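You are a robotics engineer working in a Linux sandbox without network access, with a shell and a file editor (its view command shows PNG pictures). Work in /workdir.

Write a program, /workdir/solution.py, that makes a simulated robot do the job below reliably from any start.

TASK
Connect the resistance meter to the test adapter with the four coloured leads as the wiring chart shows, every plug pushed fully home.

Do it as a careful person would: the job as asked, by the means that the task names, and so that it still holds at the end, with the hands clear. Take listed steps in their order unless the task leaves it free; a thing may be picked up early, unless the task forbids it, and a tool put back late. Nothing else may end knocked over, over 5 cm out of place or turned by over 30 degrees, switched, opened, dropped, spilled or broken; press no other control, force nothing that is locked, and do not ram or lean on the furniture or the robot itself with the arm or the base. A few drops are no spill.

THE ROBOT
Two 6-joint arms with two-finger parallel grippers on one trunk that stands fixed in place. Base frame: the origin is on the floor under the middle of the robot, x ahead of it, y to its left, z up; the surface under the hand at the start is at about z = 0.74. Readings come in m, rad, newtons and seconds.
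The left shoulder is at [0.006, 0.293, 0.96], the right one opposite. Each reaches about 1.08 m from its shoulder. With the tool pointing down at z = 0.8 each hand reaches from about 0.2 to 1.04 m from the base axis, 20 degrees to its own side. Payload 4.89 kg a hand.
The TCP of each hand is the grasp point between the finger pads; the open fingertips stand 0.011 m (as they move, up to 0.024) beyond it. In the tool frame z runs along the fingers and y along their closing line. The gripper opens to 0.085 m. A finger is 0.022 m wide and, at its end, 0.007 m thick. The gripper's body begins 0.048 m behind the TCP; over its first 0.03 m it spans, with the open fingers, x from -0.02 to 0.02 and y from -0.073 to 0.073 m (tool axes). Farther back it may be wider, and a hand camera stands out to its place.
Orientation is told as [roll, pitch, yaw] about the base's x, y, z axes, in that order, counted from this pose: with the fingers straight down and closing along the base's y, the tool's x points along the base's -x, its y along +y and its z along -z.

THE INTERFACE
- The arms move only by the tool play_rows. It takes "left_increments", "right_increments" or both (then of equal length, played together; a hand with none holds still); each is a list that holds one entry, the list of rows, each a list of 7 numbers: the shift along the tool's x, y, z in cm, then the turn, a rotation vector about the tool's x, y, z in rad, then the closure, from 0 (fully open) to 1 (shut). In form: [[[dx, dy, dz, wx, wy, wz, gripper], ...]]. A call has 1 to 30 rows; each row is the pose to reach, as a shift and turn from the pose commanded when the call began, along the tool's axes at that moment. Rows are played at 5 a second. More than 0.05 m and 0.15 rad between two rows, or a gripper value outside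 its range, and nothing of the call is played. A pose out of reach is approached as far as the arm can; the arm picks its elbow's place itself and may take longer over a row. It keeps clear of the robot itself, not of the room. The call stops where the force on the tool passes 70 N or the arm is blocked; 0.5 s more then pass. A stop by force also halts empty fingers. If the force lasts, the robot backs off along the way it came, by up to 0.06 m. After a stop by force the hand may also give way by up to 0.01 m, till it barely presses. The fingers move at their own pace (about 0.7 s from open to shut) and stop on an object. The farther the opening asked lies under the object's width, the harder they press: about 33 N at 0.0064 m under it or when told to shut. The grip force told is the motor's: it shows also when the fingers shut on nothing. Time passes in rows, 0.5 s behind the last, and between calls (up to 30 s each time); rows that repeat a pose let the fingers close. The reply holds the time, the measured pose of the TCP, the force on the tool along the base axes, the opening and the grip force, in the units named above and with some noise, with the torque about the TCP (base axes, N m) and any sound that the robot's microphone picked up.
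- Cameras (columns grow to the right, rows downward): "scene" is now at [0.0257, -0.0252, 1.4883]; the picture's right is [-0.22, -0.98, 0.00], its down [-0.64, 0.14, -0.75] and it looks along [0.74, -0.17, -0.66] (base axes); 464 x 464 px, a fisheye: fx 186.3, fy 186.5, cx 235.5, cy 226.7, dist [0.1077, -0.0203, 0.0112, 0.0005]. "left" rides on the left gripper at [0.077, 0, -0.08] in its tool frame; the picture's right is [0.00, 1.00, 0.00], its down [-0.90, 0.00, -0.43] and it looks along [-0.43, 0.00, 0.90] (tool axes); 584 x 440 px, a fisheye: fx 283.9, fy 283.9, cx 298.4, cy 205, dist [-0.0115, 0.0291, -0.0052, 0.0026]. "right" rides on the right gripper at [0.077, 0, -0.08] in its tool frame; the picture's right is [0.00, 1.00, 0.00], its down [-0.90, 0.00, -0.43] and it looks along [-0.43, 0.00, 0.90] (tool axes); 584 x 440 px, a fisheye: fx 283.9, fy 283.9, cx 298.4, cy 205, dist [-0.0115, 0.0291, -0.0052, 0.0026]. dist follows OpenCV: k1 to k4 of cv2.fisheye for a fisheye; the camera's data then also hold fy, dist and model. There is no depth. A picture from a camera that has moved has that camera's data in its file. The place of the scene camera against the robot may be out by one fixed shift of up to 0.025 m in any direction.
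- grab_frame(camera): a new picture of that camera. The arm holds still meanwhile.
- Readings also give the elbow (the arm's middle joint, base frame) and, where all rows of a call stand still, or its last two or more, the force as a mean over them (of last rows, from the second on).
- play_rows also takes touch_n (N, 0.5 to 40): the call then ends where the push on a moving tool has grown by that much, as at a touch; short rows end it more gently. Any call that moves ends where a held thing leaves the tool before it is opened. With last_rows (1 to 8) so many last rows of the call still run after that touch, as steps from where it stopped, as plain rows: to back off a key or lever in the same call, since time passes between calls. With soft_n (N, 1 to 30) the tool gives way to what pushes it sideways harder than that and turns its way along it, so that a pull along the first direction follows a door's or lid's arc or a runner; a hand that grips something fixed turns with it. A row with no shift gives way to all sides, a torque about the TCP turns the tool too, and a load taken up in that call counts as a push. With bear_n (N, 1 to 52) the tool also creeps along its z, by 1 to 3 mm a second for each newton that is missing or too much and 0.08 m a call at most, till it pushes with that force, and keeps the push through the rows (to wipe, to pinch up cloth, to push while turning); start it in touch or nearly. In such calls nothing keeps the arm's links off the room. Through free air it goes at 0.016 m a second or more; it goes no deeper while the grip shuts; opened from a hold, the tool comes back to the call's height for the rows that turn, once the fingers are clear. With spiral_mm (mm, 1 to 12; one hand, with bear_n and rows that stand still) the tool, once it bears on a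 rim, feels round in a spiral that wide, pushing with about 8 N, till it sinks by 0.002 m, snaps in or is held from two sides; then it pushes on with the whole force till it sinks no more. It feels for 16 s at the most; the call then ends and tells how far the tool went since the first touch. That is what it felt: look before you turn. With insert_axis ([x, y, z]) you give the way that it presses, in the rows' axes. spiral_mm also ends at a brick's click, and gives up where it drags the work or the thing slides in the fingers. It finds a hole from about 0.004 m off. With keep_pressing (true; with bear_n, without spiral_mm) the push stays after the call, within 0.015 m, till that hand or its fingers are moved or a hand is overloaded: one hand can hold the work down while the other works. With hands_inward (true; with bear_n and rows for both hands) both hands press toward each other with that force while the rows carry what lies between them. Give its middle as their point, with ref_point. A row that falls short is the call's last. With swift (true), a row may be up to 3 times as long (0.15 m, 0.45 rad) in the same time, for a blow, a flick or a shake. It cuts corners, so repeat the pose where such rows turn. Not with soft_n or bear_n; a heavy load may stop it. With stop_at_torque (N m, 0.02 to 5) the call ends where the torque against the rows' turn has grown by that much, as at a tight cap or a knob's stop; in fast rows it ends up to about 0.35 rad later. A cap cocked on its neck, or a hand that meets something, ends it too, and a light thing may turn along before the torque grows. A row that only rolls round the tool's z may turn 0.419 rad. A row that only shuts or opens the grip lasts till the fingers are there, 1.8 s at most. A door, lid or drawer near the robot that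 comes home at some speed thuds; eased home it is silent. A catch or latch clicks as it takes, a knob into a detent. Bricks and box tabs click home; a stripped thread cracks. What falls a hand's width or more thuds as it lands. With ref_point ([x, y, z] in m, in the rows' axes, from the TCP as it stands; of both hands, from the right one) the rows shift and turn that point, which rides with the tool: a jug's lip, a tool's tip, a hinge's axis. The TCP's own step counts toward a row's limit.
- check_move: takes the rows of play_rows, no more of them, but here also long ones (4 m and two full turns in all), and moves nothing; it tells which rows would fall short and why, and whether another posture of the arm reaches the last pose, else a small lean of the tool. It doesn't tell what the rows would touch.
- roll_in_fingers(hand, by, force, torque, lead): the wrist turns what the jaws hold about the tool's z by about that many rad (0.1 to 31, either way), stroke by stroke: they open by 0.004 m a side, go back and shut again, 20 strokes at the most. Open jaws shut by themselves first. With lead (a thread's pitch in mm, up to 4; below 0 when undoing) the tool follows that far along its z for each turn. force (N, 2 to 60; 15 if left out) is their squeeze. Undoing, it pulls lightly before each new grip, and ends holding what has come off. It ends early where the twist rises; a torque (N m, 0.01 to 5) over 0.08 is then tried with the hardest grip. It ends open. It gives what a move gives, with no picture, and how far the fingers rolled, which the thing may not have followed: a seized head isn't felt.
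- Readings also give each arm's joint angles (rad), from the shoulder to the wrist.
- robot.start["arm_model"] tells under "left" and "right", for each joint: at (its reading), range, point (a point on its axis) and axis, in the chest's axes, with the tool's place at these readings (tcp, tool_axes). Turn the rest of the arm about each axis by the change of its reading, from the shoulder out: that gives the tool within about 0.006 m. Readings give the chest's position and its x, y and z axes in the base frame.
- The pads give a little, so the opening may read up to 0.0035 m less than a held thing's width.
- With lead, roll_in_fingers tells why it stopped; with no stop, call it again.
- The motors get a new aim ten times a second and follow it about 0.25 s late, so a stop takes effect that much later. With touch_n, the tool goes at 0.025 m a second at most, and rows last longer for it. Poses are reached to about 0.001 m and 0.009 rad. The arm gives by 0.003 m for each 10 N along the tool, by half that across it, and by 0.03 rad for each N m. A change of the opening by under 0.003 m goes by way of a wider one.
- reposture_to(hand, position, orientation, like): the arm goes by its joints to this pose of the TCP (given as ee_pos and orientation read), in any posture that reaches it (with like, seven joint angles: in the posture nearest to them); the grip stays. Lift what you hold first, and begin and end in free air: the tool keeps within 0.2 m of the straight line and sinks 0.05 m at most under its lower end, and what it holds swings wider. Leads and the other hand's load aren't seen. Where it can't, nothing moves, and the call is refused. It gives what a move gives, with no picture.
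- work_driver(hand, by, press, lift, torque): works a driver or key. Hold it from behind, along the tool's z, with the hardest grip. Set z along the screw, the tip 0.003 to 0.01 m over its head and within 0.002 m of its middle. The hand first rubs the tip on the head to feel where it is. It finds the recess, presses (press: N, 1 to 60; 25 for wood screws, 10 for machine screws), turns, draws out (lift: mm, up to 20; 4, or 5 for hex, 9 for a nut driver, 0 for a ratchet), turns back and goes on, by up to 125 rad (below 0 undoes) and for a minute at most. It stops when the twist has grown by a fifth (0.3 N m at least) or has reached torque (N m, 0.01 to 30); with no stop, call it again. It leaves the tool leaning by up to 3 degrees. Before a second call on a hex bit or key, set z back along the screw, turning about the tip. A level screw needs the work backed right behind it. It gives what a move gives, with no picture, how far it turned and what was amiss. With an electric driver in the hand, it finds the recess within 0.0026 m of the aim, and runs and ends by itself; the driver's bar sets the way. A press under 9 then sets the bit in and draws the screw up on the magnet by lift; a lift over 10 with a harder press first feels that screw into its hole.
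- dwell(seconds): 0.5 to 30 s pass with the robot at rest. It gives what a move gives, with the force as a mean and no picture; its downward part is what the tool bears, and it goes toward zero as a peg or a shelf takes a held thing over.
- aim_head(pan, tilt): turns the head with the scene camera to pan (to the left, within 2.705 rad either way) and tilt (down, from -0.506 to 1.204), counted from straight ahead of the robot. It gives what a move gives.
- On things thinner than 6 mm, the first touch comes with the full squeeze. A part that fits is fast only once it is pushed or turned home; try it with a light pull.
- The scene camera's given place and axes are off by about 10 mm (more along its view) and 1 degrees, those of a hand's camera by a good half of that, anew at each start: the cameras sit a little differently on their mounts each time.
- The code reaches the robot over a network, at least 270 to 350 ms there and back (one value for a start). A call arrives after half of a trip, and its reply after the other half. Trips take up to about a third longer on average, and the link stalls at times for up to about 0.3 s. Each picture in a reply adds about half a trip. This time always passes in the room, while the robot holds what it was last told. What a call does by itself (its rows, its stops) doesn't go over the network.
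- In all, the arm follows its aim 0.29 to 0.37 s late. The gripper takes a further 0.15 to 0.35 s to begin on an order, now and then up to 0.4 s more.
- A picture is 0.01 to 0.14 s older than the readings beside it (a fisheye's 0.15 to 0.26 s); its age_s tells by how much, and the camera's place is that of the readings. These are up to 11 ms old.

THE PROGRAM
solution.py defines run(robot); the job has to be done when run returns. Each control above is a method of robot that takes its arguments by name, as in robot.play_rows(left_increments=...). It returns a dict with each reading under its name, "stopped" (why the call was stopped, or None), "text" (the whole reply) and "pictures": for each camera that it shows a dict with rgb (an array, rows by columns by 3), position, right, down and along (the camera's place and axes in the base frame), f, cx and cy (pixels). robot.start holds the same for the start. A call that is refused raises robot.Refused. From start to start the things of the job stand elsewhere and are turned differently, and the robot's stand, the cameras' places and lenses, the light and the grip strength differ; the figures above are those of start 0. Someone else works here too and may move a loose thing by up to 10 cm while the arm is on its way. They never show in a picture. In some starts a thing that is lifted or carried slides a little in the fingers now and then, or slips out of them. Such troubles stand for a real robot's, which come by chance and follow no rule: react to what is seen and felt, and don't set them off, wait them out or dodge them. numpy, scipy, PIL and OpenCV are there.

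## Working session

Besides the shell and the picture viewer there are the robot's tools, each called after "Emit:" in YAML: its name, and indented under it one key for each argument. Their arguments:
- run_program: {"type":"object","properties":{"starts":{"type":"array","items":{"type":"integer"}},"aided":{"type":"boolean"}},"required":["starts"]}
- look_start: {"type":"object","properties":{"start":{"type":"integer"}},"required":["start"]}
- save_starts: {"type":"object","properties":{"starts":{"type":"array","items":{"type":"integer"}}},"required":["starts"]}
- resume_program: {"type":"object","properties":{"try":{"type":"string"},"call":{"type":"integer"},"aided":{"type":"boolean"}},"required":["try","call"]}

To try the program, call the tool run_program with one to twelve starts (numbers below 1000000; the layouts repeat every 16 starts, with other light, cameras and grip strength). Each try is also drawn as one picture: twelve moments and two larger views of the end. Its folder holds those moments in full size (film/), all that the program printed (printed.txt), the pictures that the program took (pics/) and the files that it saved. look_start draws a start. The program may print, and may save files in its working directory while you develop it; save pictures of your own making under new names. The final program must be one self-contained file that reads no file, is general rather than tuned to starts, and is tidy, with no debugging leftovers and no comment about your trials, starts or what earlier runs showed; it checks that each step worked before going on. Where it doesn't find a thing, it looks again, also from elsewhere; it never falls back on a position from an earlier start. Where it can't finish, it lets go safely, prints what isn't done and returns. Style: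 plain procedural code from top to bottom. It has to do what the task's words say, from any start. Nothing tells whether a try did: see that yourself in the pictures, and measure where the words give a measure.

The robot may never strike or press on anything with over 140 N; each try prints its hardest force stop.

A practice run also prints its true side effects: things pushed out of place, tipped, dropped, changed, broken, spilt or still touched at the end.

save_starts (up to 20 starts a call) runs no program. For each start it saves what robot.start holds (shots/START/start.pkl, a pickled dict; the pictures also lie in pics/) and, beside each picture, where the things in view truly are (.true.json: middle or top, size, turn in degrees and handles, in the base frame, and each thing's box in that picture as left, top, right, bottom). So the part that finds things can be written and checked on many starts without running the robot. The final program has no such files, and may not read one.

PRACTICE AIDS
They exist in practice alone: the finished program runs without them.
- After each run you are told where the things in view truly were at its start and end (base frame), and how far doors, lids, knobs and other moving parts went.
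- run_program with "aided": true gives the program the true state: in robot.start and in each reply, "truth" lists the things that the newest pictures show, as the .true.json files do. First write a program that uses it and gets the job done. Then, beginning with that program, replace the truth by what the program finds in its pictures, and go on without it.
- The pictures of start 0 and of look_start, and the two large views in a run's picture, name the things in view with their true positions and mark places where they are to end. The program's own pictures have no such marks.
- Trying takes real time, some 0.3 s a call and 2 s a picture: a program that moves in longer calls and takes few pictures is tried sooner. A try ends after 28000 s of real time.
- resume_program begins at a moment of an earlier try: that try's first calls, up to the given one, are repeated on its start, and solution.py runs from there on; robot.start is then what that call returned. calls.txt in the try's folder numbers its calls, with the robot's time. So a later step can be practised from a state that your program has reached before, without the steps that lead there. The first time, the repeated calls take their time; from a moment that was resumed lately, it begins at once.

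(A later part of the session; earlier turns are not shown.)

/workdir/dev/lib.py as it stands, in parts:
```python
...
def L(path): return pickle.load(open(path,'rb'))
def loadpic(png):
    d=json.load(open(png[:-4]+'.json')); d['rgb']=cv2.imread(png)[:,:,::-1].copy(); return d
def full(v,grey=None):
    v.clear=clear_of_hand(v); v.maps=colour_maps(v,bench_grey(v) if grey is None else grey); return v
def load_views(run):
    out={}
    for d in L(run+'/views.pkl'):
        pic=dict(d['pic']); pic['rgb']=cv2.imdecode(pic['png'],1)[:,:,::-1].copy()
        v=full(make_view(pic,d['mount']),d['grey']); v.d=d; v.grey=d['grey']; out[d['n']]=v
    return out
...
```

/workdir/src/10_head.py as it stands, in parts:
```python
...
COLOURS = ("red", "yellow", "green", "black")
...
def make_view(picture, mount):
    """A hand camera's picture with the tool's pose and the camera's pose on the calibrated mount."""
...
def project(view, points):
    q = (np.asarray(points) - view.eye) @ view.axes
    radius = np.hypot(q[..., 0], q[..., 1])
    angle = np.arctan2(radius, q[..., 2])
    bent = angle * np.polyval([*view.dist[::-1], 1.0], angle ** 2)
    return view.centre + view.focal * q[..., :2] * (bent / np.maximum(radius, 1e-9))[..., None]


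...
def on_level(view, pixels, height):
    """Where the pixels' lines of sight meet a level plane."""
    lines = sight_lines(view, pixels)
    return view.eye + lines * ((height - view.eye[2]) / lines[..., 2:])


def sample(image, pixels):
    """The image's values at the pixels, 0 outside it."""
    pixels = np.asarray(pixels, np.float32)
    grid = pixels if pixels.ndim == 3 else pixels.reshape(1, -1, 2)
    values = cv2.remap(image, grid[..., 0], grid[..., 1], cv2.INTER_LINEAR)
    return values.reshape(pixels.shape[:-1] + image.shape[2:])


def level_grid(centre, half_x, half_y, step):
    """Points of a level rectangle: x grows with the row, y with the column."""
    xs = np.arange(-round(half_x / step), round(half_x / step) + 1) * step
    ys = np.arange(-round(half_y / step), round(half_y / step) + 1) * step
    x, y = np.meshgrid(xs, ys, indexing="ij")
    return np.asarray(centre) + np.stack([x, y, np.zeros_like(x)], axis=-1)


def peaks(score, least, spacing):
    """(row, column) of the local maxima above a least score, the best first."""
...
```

View /workdir/tmp/a.png

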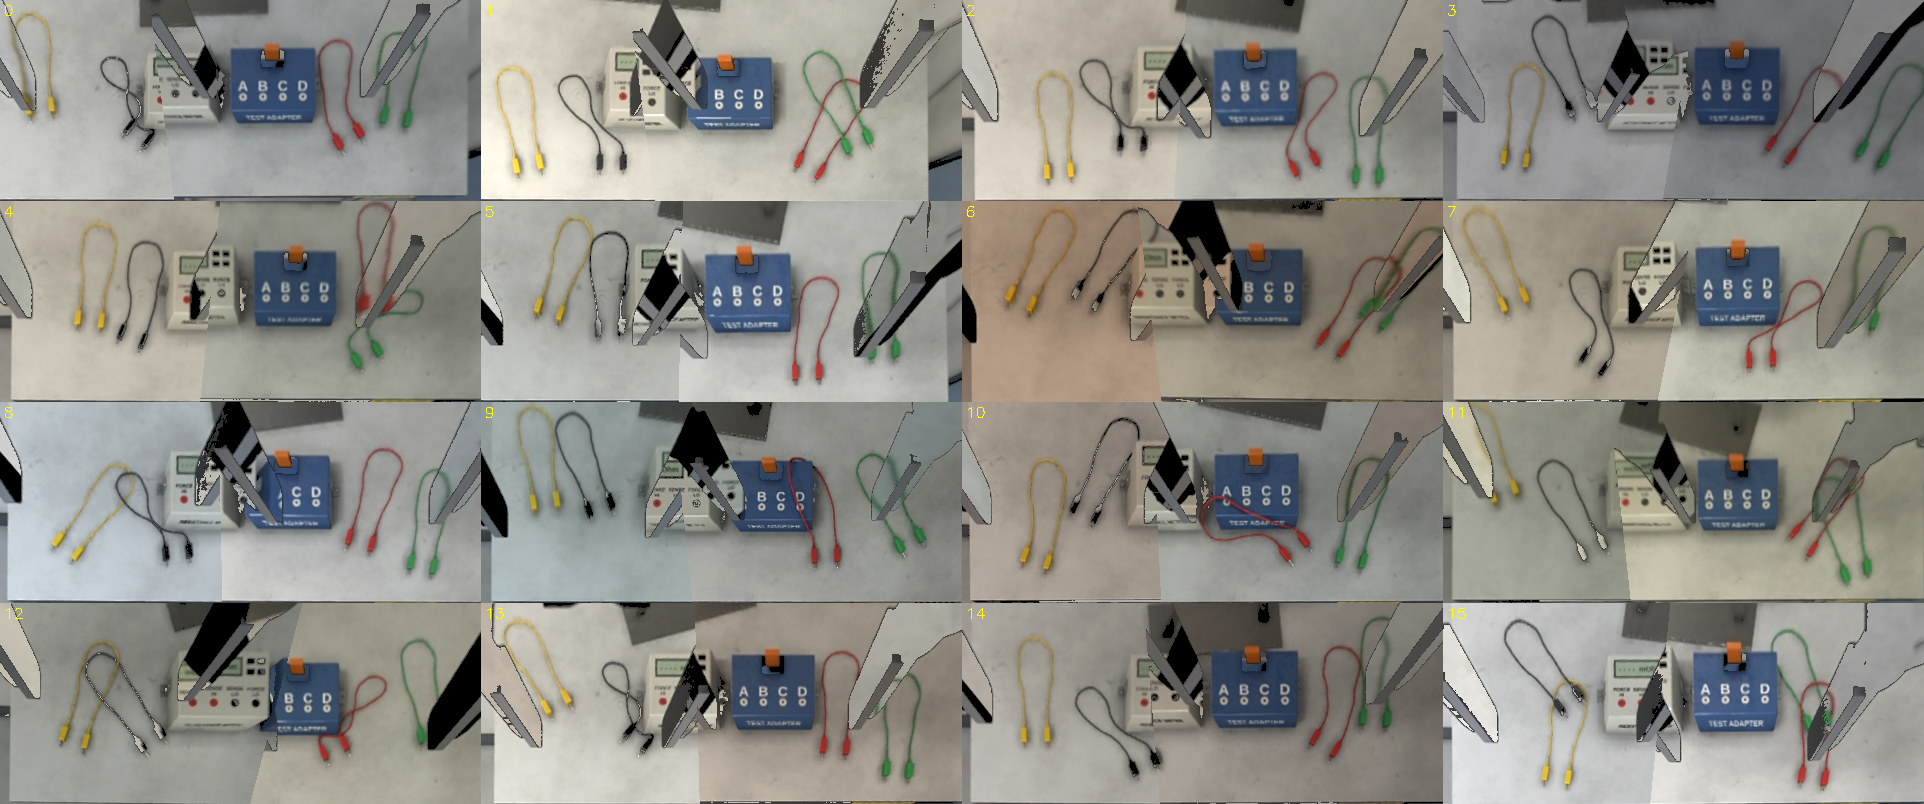

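```bash
cd /workdir && cat > tmp/t4.py <<'EOF'
exec(open('/workdir/dev/lib.py').read())
tiles=[]
def top(v,c,hx=0.14,hy=0.12):
    g=level_grid(np.array([*c,0.744]),hx,hy,0.0006)[::-1,::-1]
    return np.clip(sample(v.rgb,project(v,g))[:,:,::-1]*1.3,0,255).astype(np.uint8)
V=load_views('runs/006_start1'); tiles.append(top(V[11],(0.8,-0.54))); del V
for s,f,c in ((6,'sr',(0.85,-0.65)),(15,'sr',(0.82,-0.6)),(15,'sl',(0.86,0.02))):
    d=L(f'runs/005_start{s}/{f}.pkl'); 
    pic=d['pictures'][list(d['pictures'])[0]] if 'pictures' in d else d.get('pic',d)
    tiles.append(top(make_view(pic,np.zeros(6)),c))
for s,h,c in ((8,'left',(0.85,0.1)),(12,'left',(0.85,0.1)),(11,'right',(0.8,-0.62)),(1,'right',(0.8,-0.54))):
    tiles.append(top(make_view(loadpic(f'shots/{s}/pics/000_{h}.png'),np.zeros(6)),c))
cv2.imwrite('tmp/a.png',np.vstack([np.hstack(tiles[:4]),np.hstack(tiles[4:])]))
EOF
python3 tmp/t4.py
```

```text
(no output)
```

View /workdir/tmp/a.png

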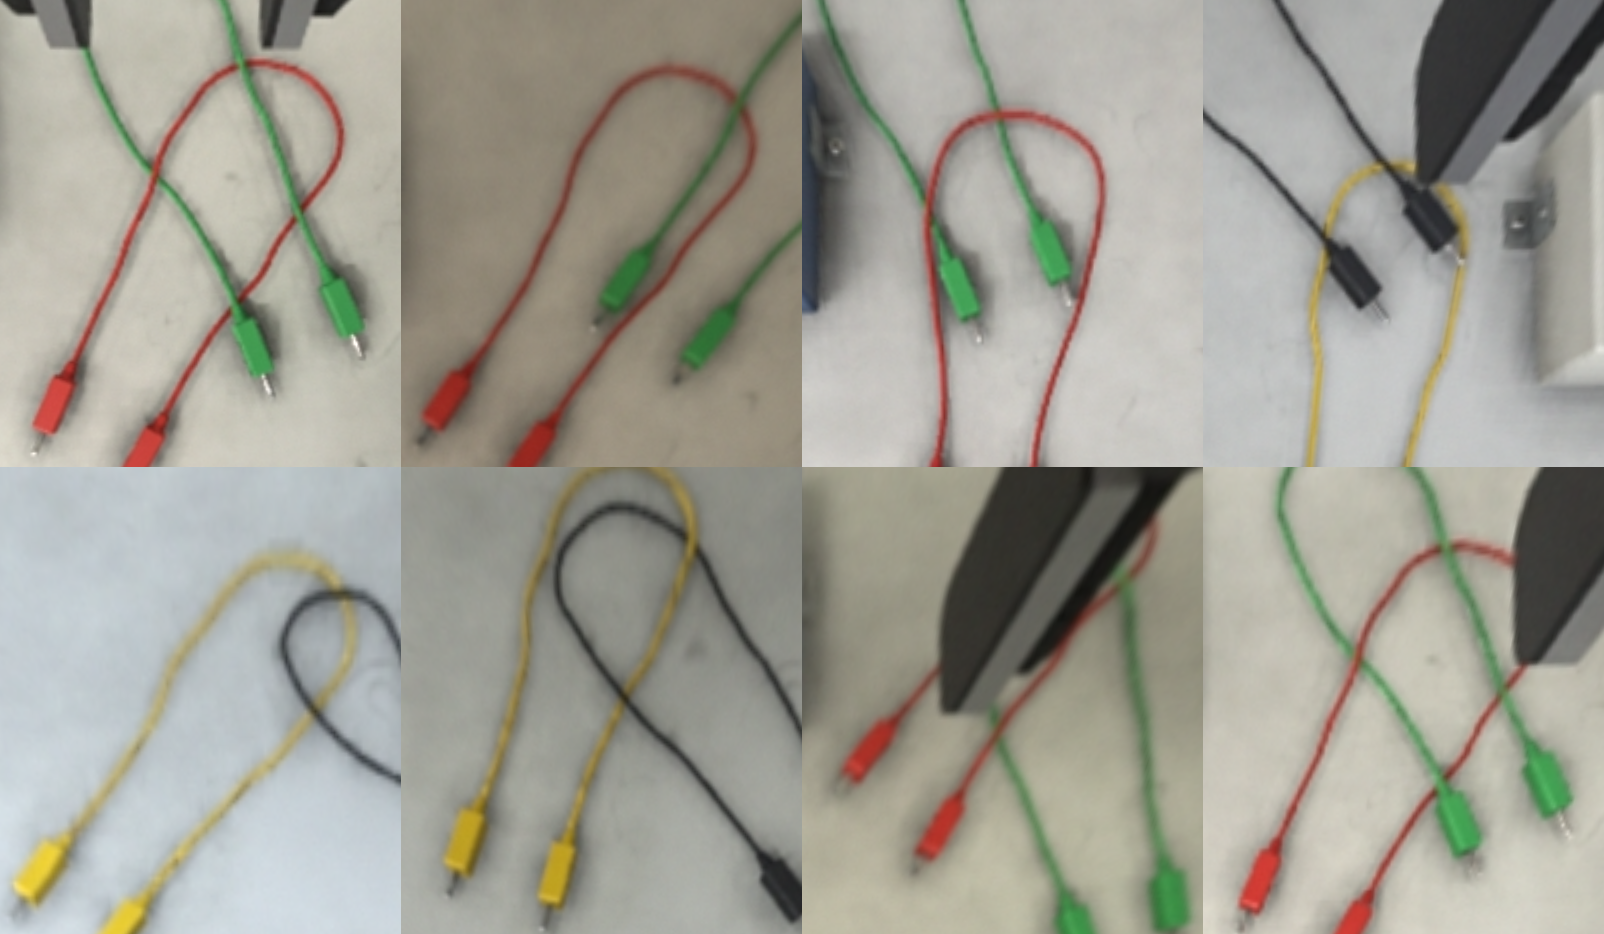

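```bash
cd /workdir && cat > tmp/t5.py <<'EOF'
exec(open('/workdir/dev/lib.py').read())
from itertools import combinations
def crossings(view,table=0.74):
    grid = level_grid(on_level(view, view.centre - [0, 80], table + 0.003), 0.22, 0.3, 0.001)
    pixels = project(view, grid)
    masks = {colour: (sample(values * view.clear, pixels) > 0.4).astype(np.uint8) for colour, values in view.maps.items()}
    wide = {colour: cv2.dilate(mask, np.ones((5, 5), np.uint8)) for colour, mask in masks.items()}
    found=[]
    for pair in combinations(COLOURS, 2):
        count, labels = cv2.connectedComponents(cv2.dilate(wide[pair[0]] & wide[pair[1]], np.ones((11, 11), np.uint8)))
        for label in range(1, count):
            near = (labels == label).astype(np.uint8)
            pieces = [(cv2.connectedComponentsWithStats(masks[colour] & near)[2][1:, cv2.CC_STAT_AREA] > 8).sum() for colour in pair]
            if sorted(pieces) == [1, 2]:
                found.append((pair if pieces[0] == 1 else pair[::-1],(grid[near>0].mean(0)*1000).astype(int)[:2].tolist()))
    return found
def pk(f):
    d=L(f); return d['pictures'][list(d['pictures'])[0]] if 'pictures' in d else d.get('pic',d)
for s in (0,3,6,9,10,15):
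    for f in ('sr','sm','sl'):
        print(s,f,crossings(full(make_view(pk(f'runs/005_start{s}/{f}.pkl'),np.zeros(6)))))
for s in (1,8,11,12):
    for h in ('left','right'):
        print(s,h,crossings(full(make_view(loadpic(f'shots/{s}/pics/000_{h}.png'),np.zeros(6)))))
EOF
python3 tmp/t5.py
```

```text
0 sr []
0 sm []
0 sl []
3 sr []
3 sm []
3 sl []
6 sr []
6 sm []
6 sl []
9 sr [(('red', 'black'), [719, -499]), (('red', 'black'), [723, -556])]
9 sm []
9 sl []
10 sr [(('red', 'black'), [759, -506])]
10 sm []
10 sl []
15 sr []
15 sm []
15 sl [(('black', 'yellow'), [850, 65])]
1 left []
1 right [(('green', 'red'), [746, -562])]
8 left []
8 right []
11 left []
11 right []
12 left []
12 right []
```

```bash
cd /workdir && cat > tmp/t5.py <<'EOF'
exec(open('/workdir/dev/lib.py').read())
from itertools import combinations
def cable_lines(values):
    """For each pixel, how much cable runs on to both sides of it."""
    best = np.zeros_like(values)
    for angle in np.arange(0, np.pi, np.pi / 16):
        sides = []
        for sign in (1, -1):
            kernel = np.zeros((29, 29), np.float32)
            for reach in range(6, 15):
                kernel[round(14 + sign * reach * np.sin(angle)), round(14 + sign * reach * np.cos(angle))] += 1 / 9
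            sides.append(cv2.filter2D(values, -1, kernel))
        best = np.maximum(best, np.minimum(*sides))
    return best
dbg=[]
def crossings(view,table=0.74):
    grid = level_grid(on_level(view, view.centre - [0, 80], table + 0.003), 0.22, 0.3, 0.001)
    pixels = project(view, grid)
    maps = {colour: sample(values * view.clear, pixels) for colour, values in view.maps.items()}
    lines = {colour: cable_lines(values) for colour, values in maps.items()}
    dbg.append(np.vstack([np.dstack([m['black']+0*m['red'],m['green']+m['yellow'],m['red']+m['yellow']]) for m in (maps,lines)]))
    found=[]
    for a,b in combinations(COLOURS, 2):
        for spot in peaks(lines[a]*lines[b],0.1,15):
            found.append((a[0]+b[0],(grid[spot]*1000).astype(int)[:2].tolist(),*[round(float(x),2) for x in (lines[a][spot],lines[b][spot],maps[a][spot],maps[b][spot])]))
    return found
def pk(f):
    d=L(f); return d['pictures'][list(d['pictures'])[0]] if 'pictures' in d else d.get('pic',d)
for s in (0,3,6,9,10,15):
    for f in ('sr','sm','sl'):
        print(s,f,crossings(full(make_view(pk(f'runs/005_start{s}/{f}.pkl'),np.zeros(6)))))
for s,h in ((1,'right'),(8,'left'),(11,'right'),(12,'left')):
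        print(s,h,crossings(full(make_view(loadpic(f'shots/{s}/pics/000_{h}.png'),np.zeros(6)))))
cv2.imwrite('tmp/a.png',np.clip(np.hstack([dbg[6],dbg[15],dbg[21]])*255,0,255))
EOF
python3 tmp/t5.py
```

```text
0 sr []
0 sm []
0 sl []
3 sr []
3 sm []
3 sl []
6 sr []
6 sm []
6 sl []
9 sr [('rb', [717, -499], 0.33, 0.45, 0.77, 0.0)]
9 sm [('rb', [826, -486], 0.87, 0.15, 0.88, 0.0), ('rb', [808, -489], 0.84, 0.15, 0.92, 0.0), ('rb', [795, -490], 0.88, 0.13, 0.92, 0.0), ('rb', [834, -484], 0.82, 0.14, 0.95, 0.0)]
9 sl []
10 sr [('rb', [814, -315], 0.86, 0.13, 0.94, 0.0)]
10 sm [('rb', [824, -290], 0.91, 0.32, 0.9, 0.0), ('rb', [816, -369], 0.95, 0.27, 0.97, 0.0), ('rb', [832, -341], 0.8, 0.24, 0.81, 0.0), ('rb', [808, -383], 0.96, 0.2, 1.0, 0.0), ('rb', [827, -350], 0.78, 0.24, 0.64, 0.0), ('rb', [798, -401], 0.95, 0.18, 0.96, 0.0), ('rb', [834, -328], 0.86, 0.17, 0.74, 0.0)]
10 sl []
15 sr [('rg', [833, -555], 0.77, 0.26, 0.88, 0.0), ('gb', [791, -570], 1.0, 0.15, 1.0, 0.0)]
15 sm []
15 sl [('yb', [854, 65], 0.46, 0.87, 0.0, 0.98)]
1 right [('rg', [749, -562], 0.46, 0.49, 0.0, 0.69)]
8 left []
11 right []
12 left [][ WARN:0@28.449] global loadsave.cpp:1063 imwrite_ Unsupported depth image for selected encoder is fallbacked to CV_8U.
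```

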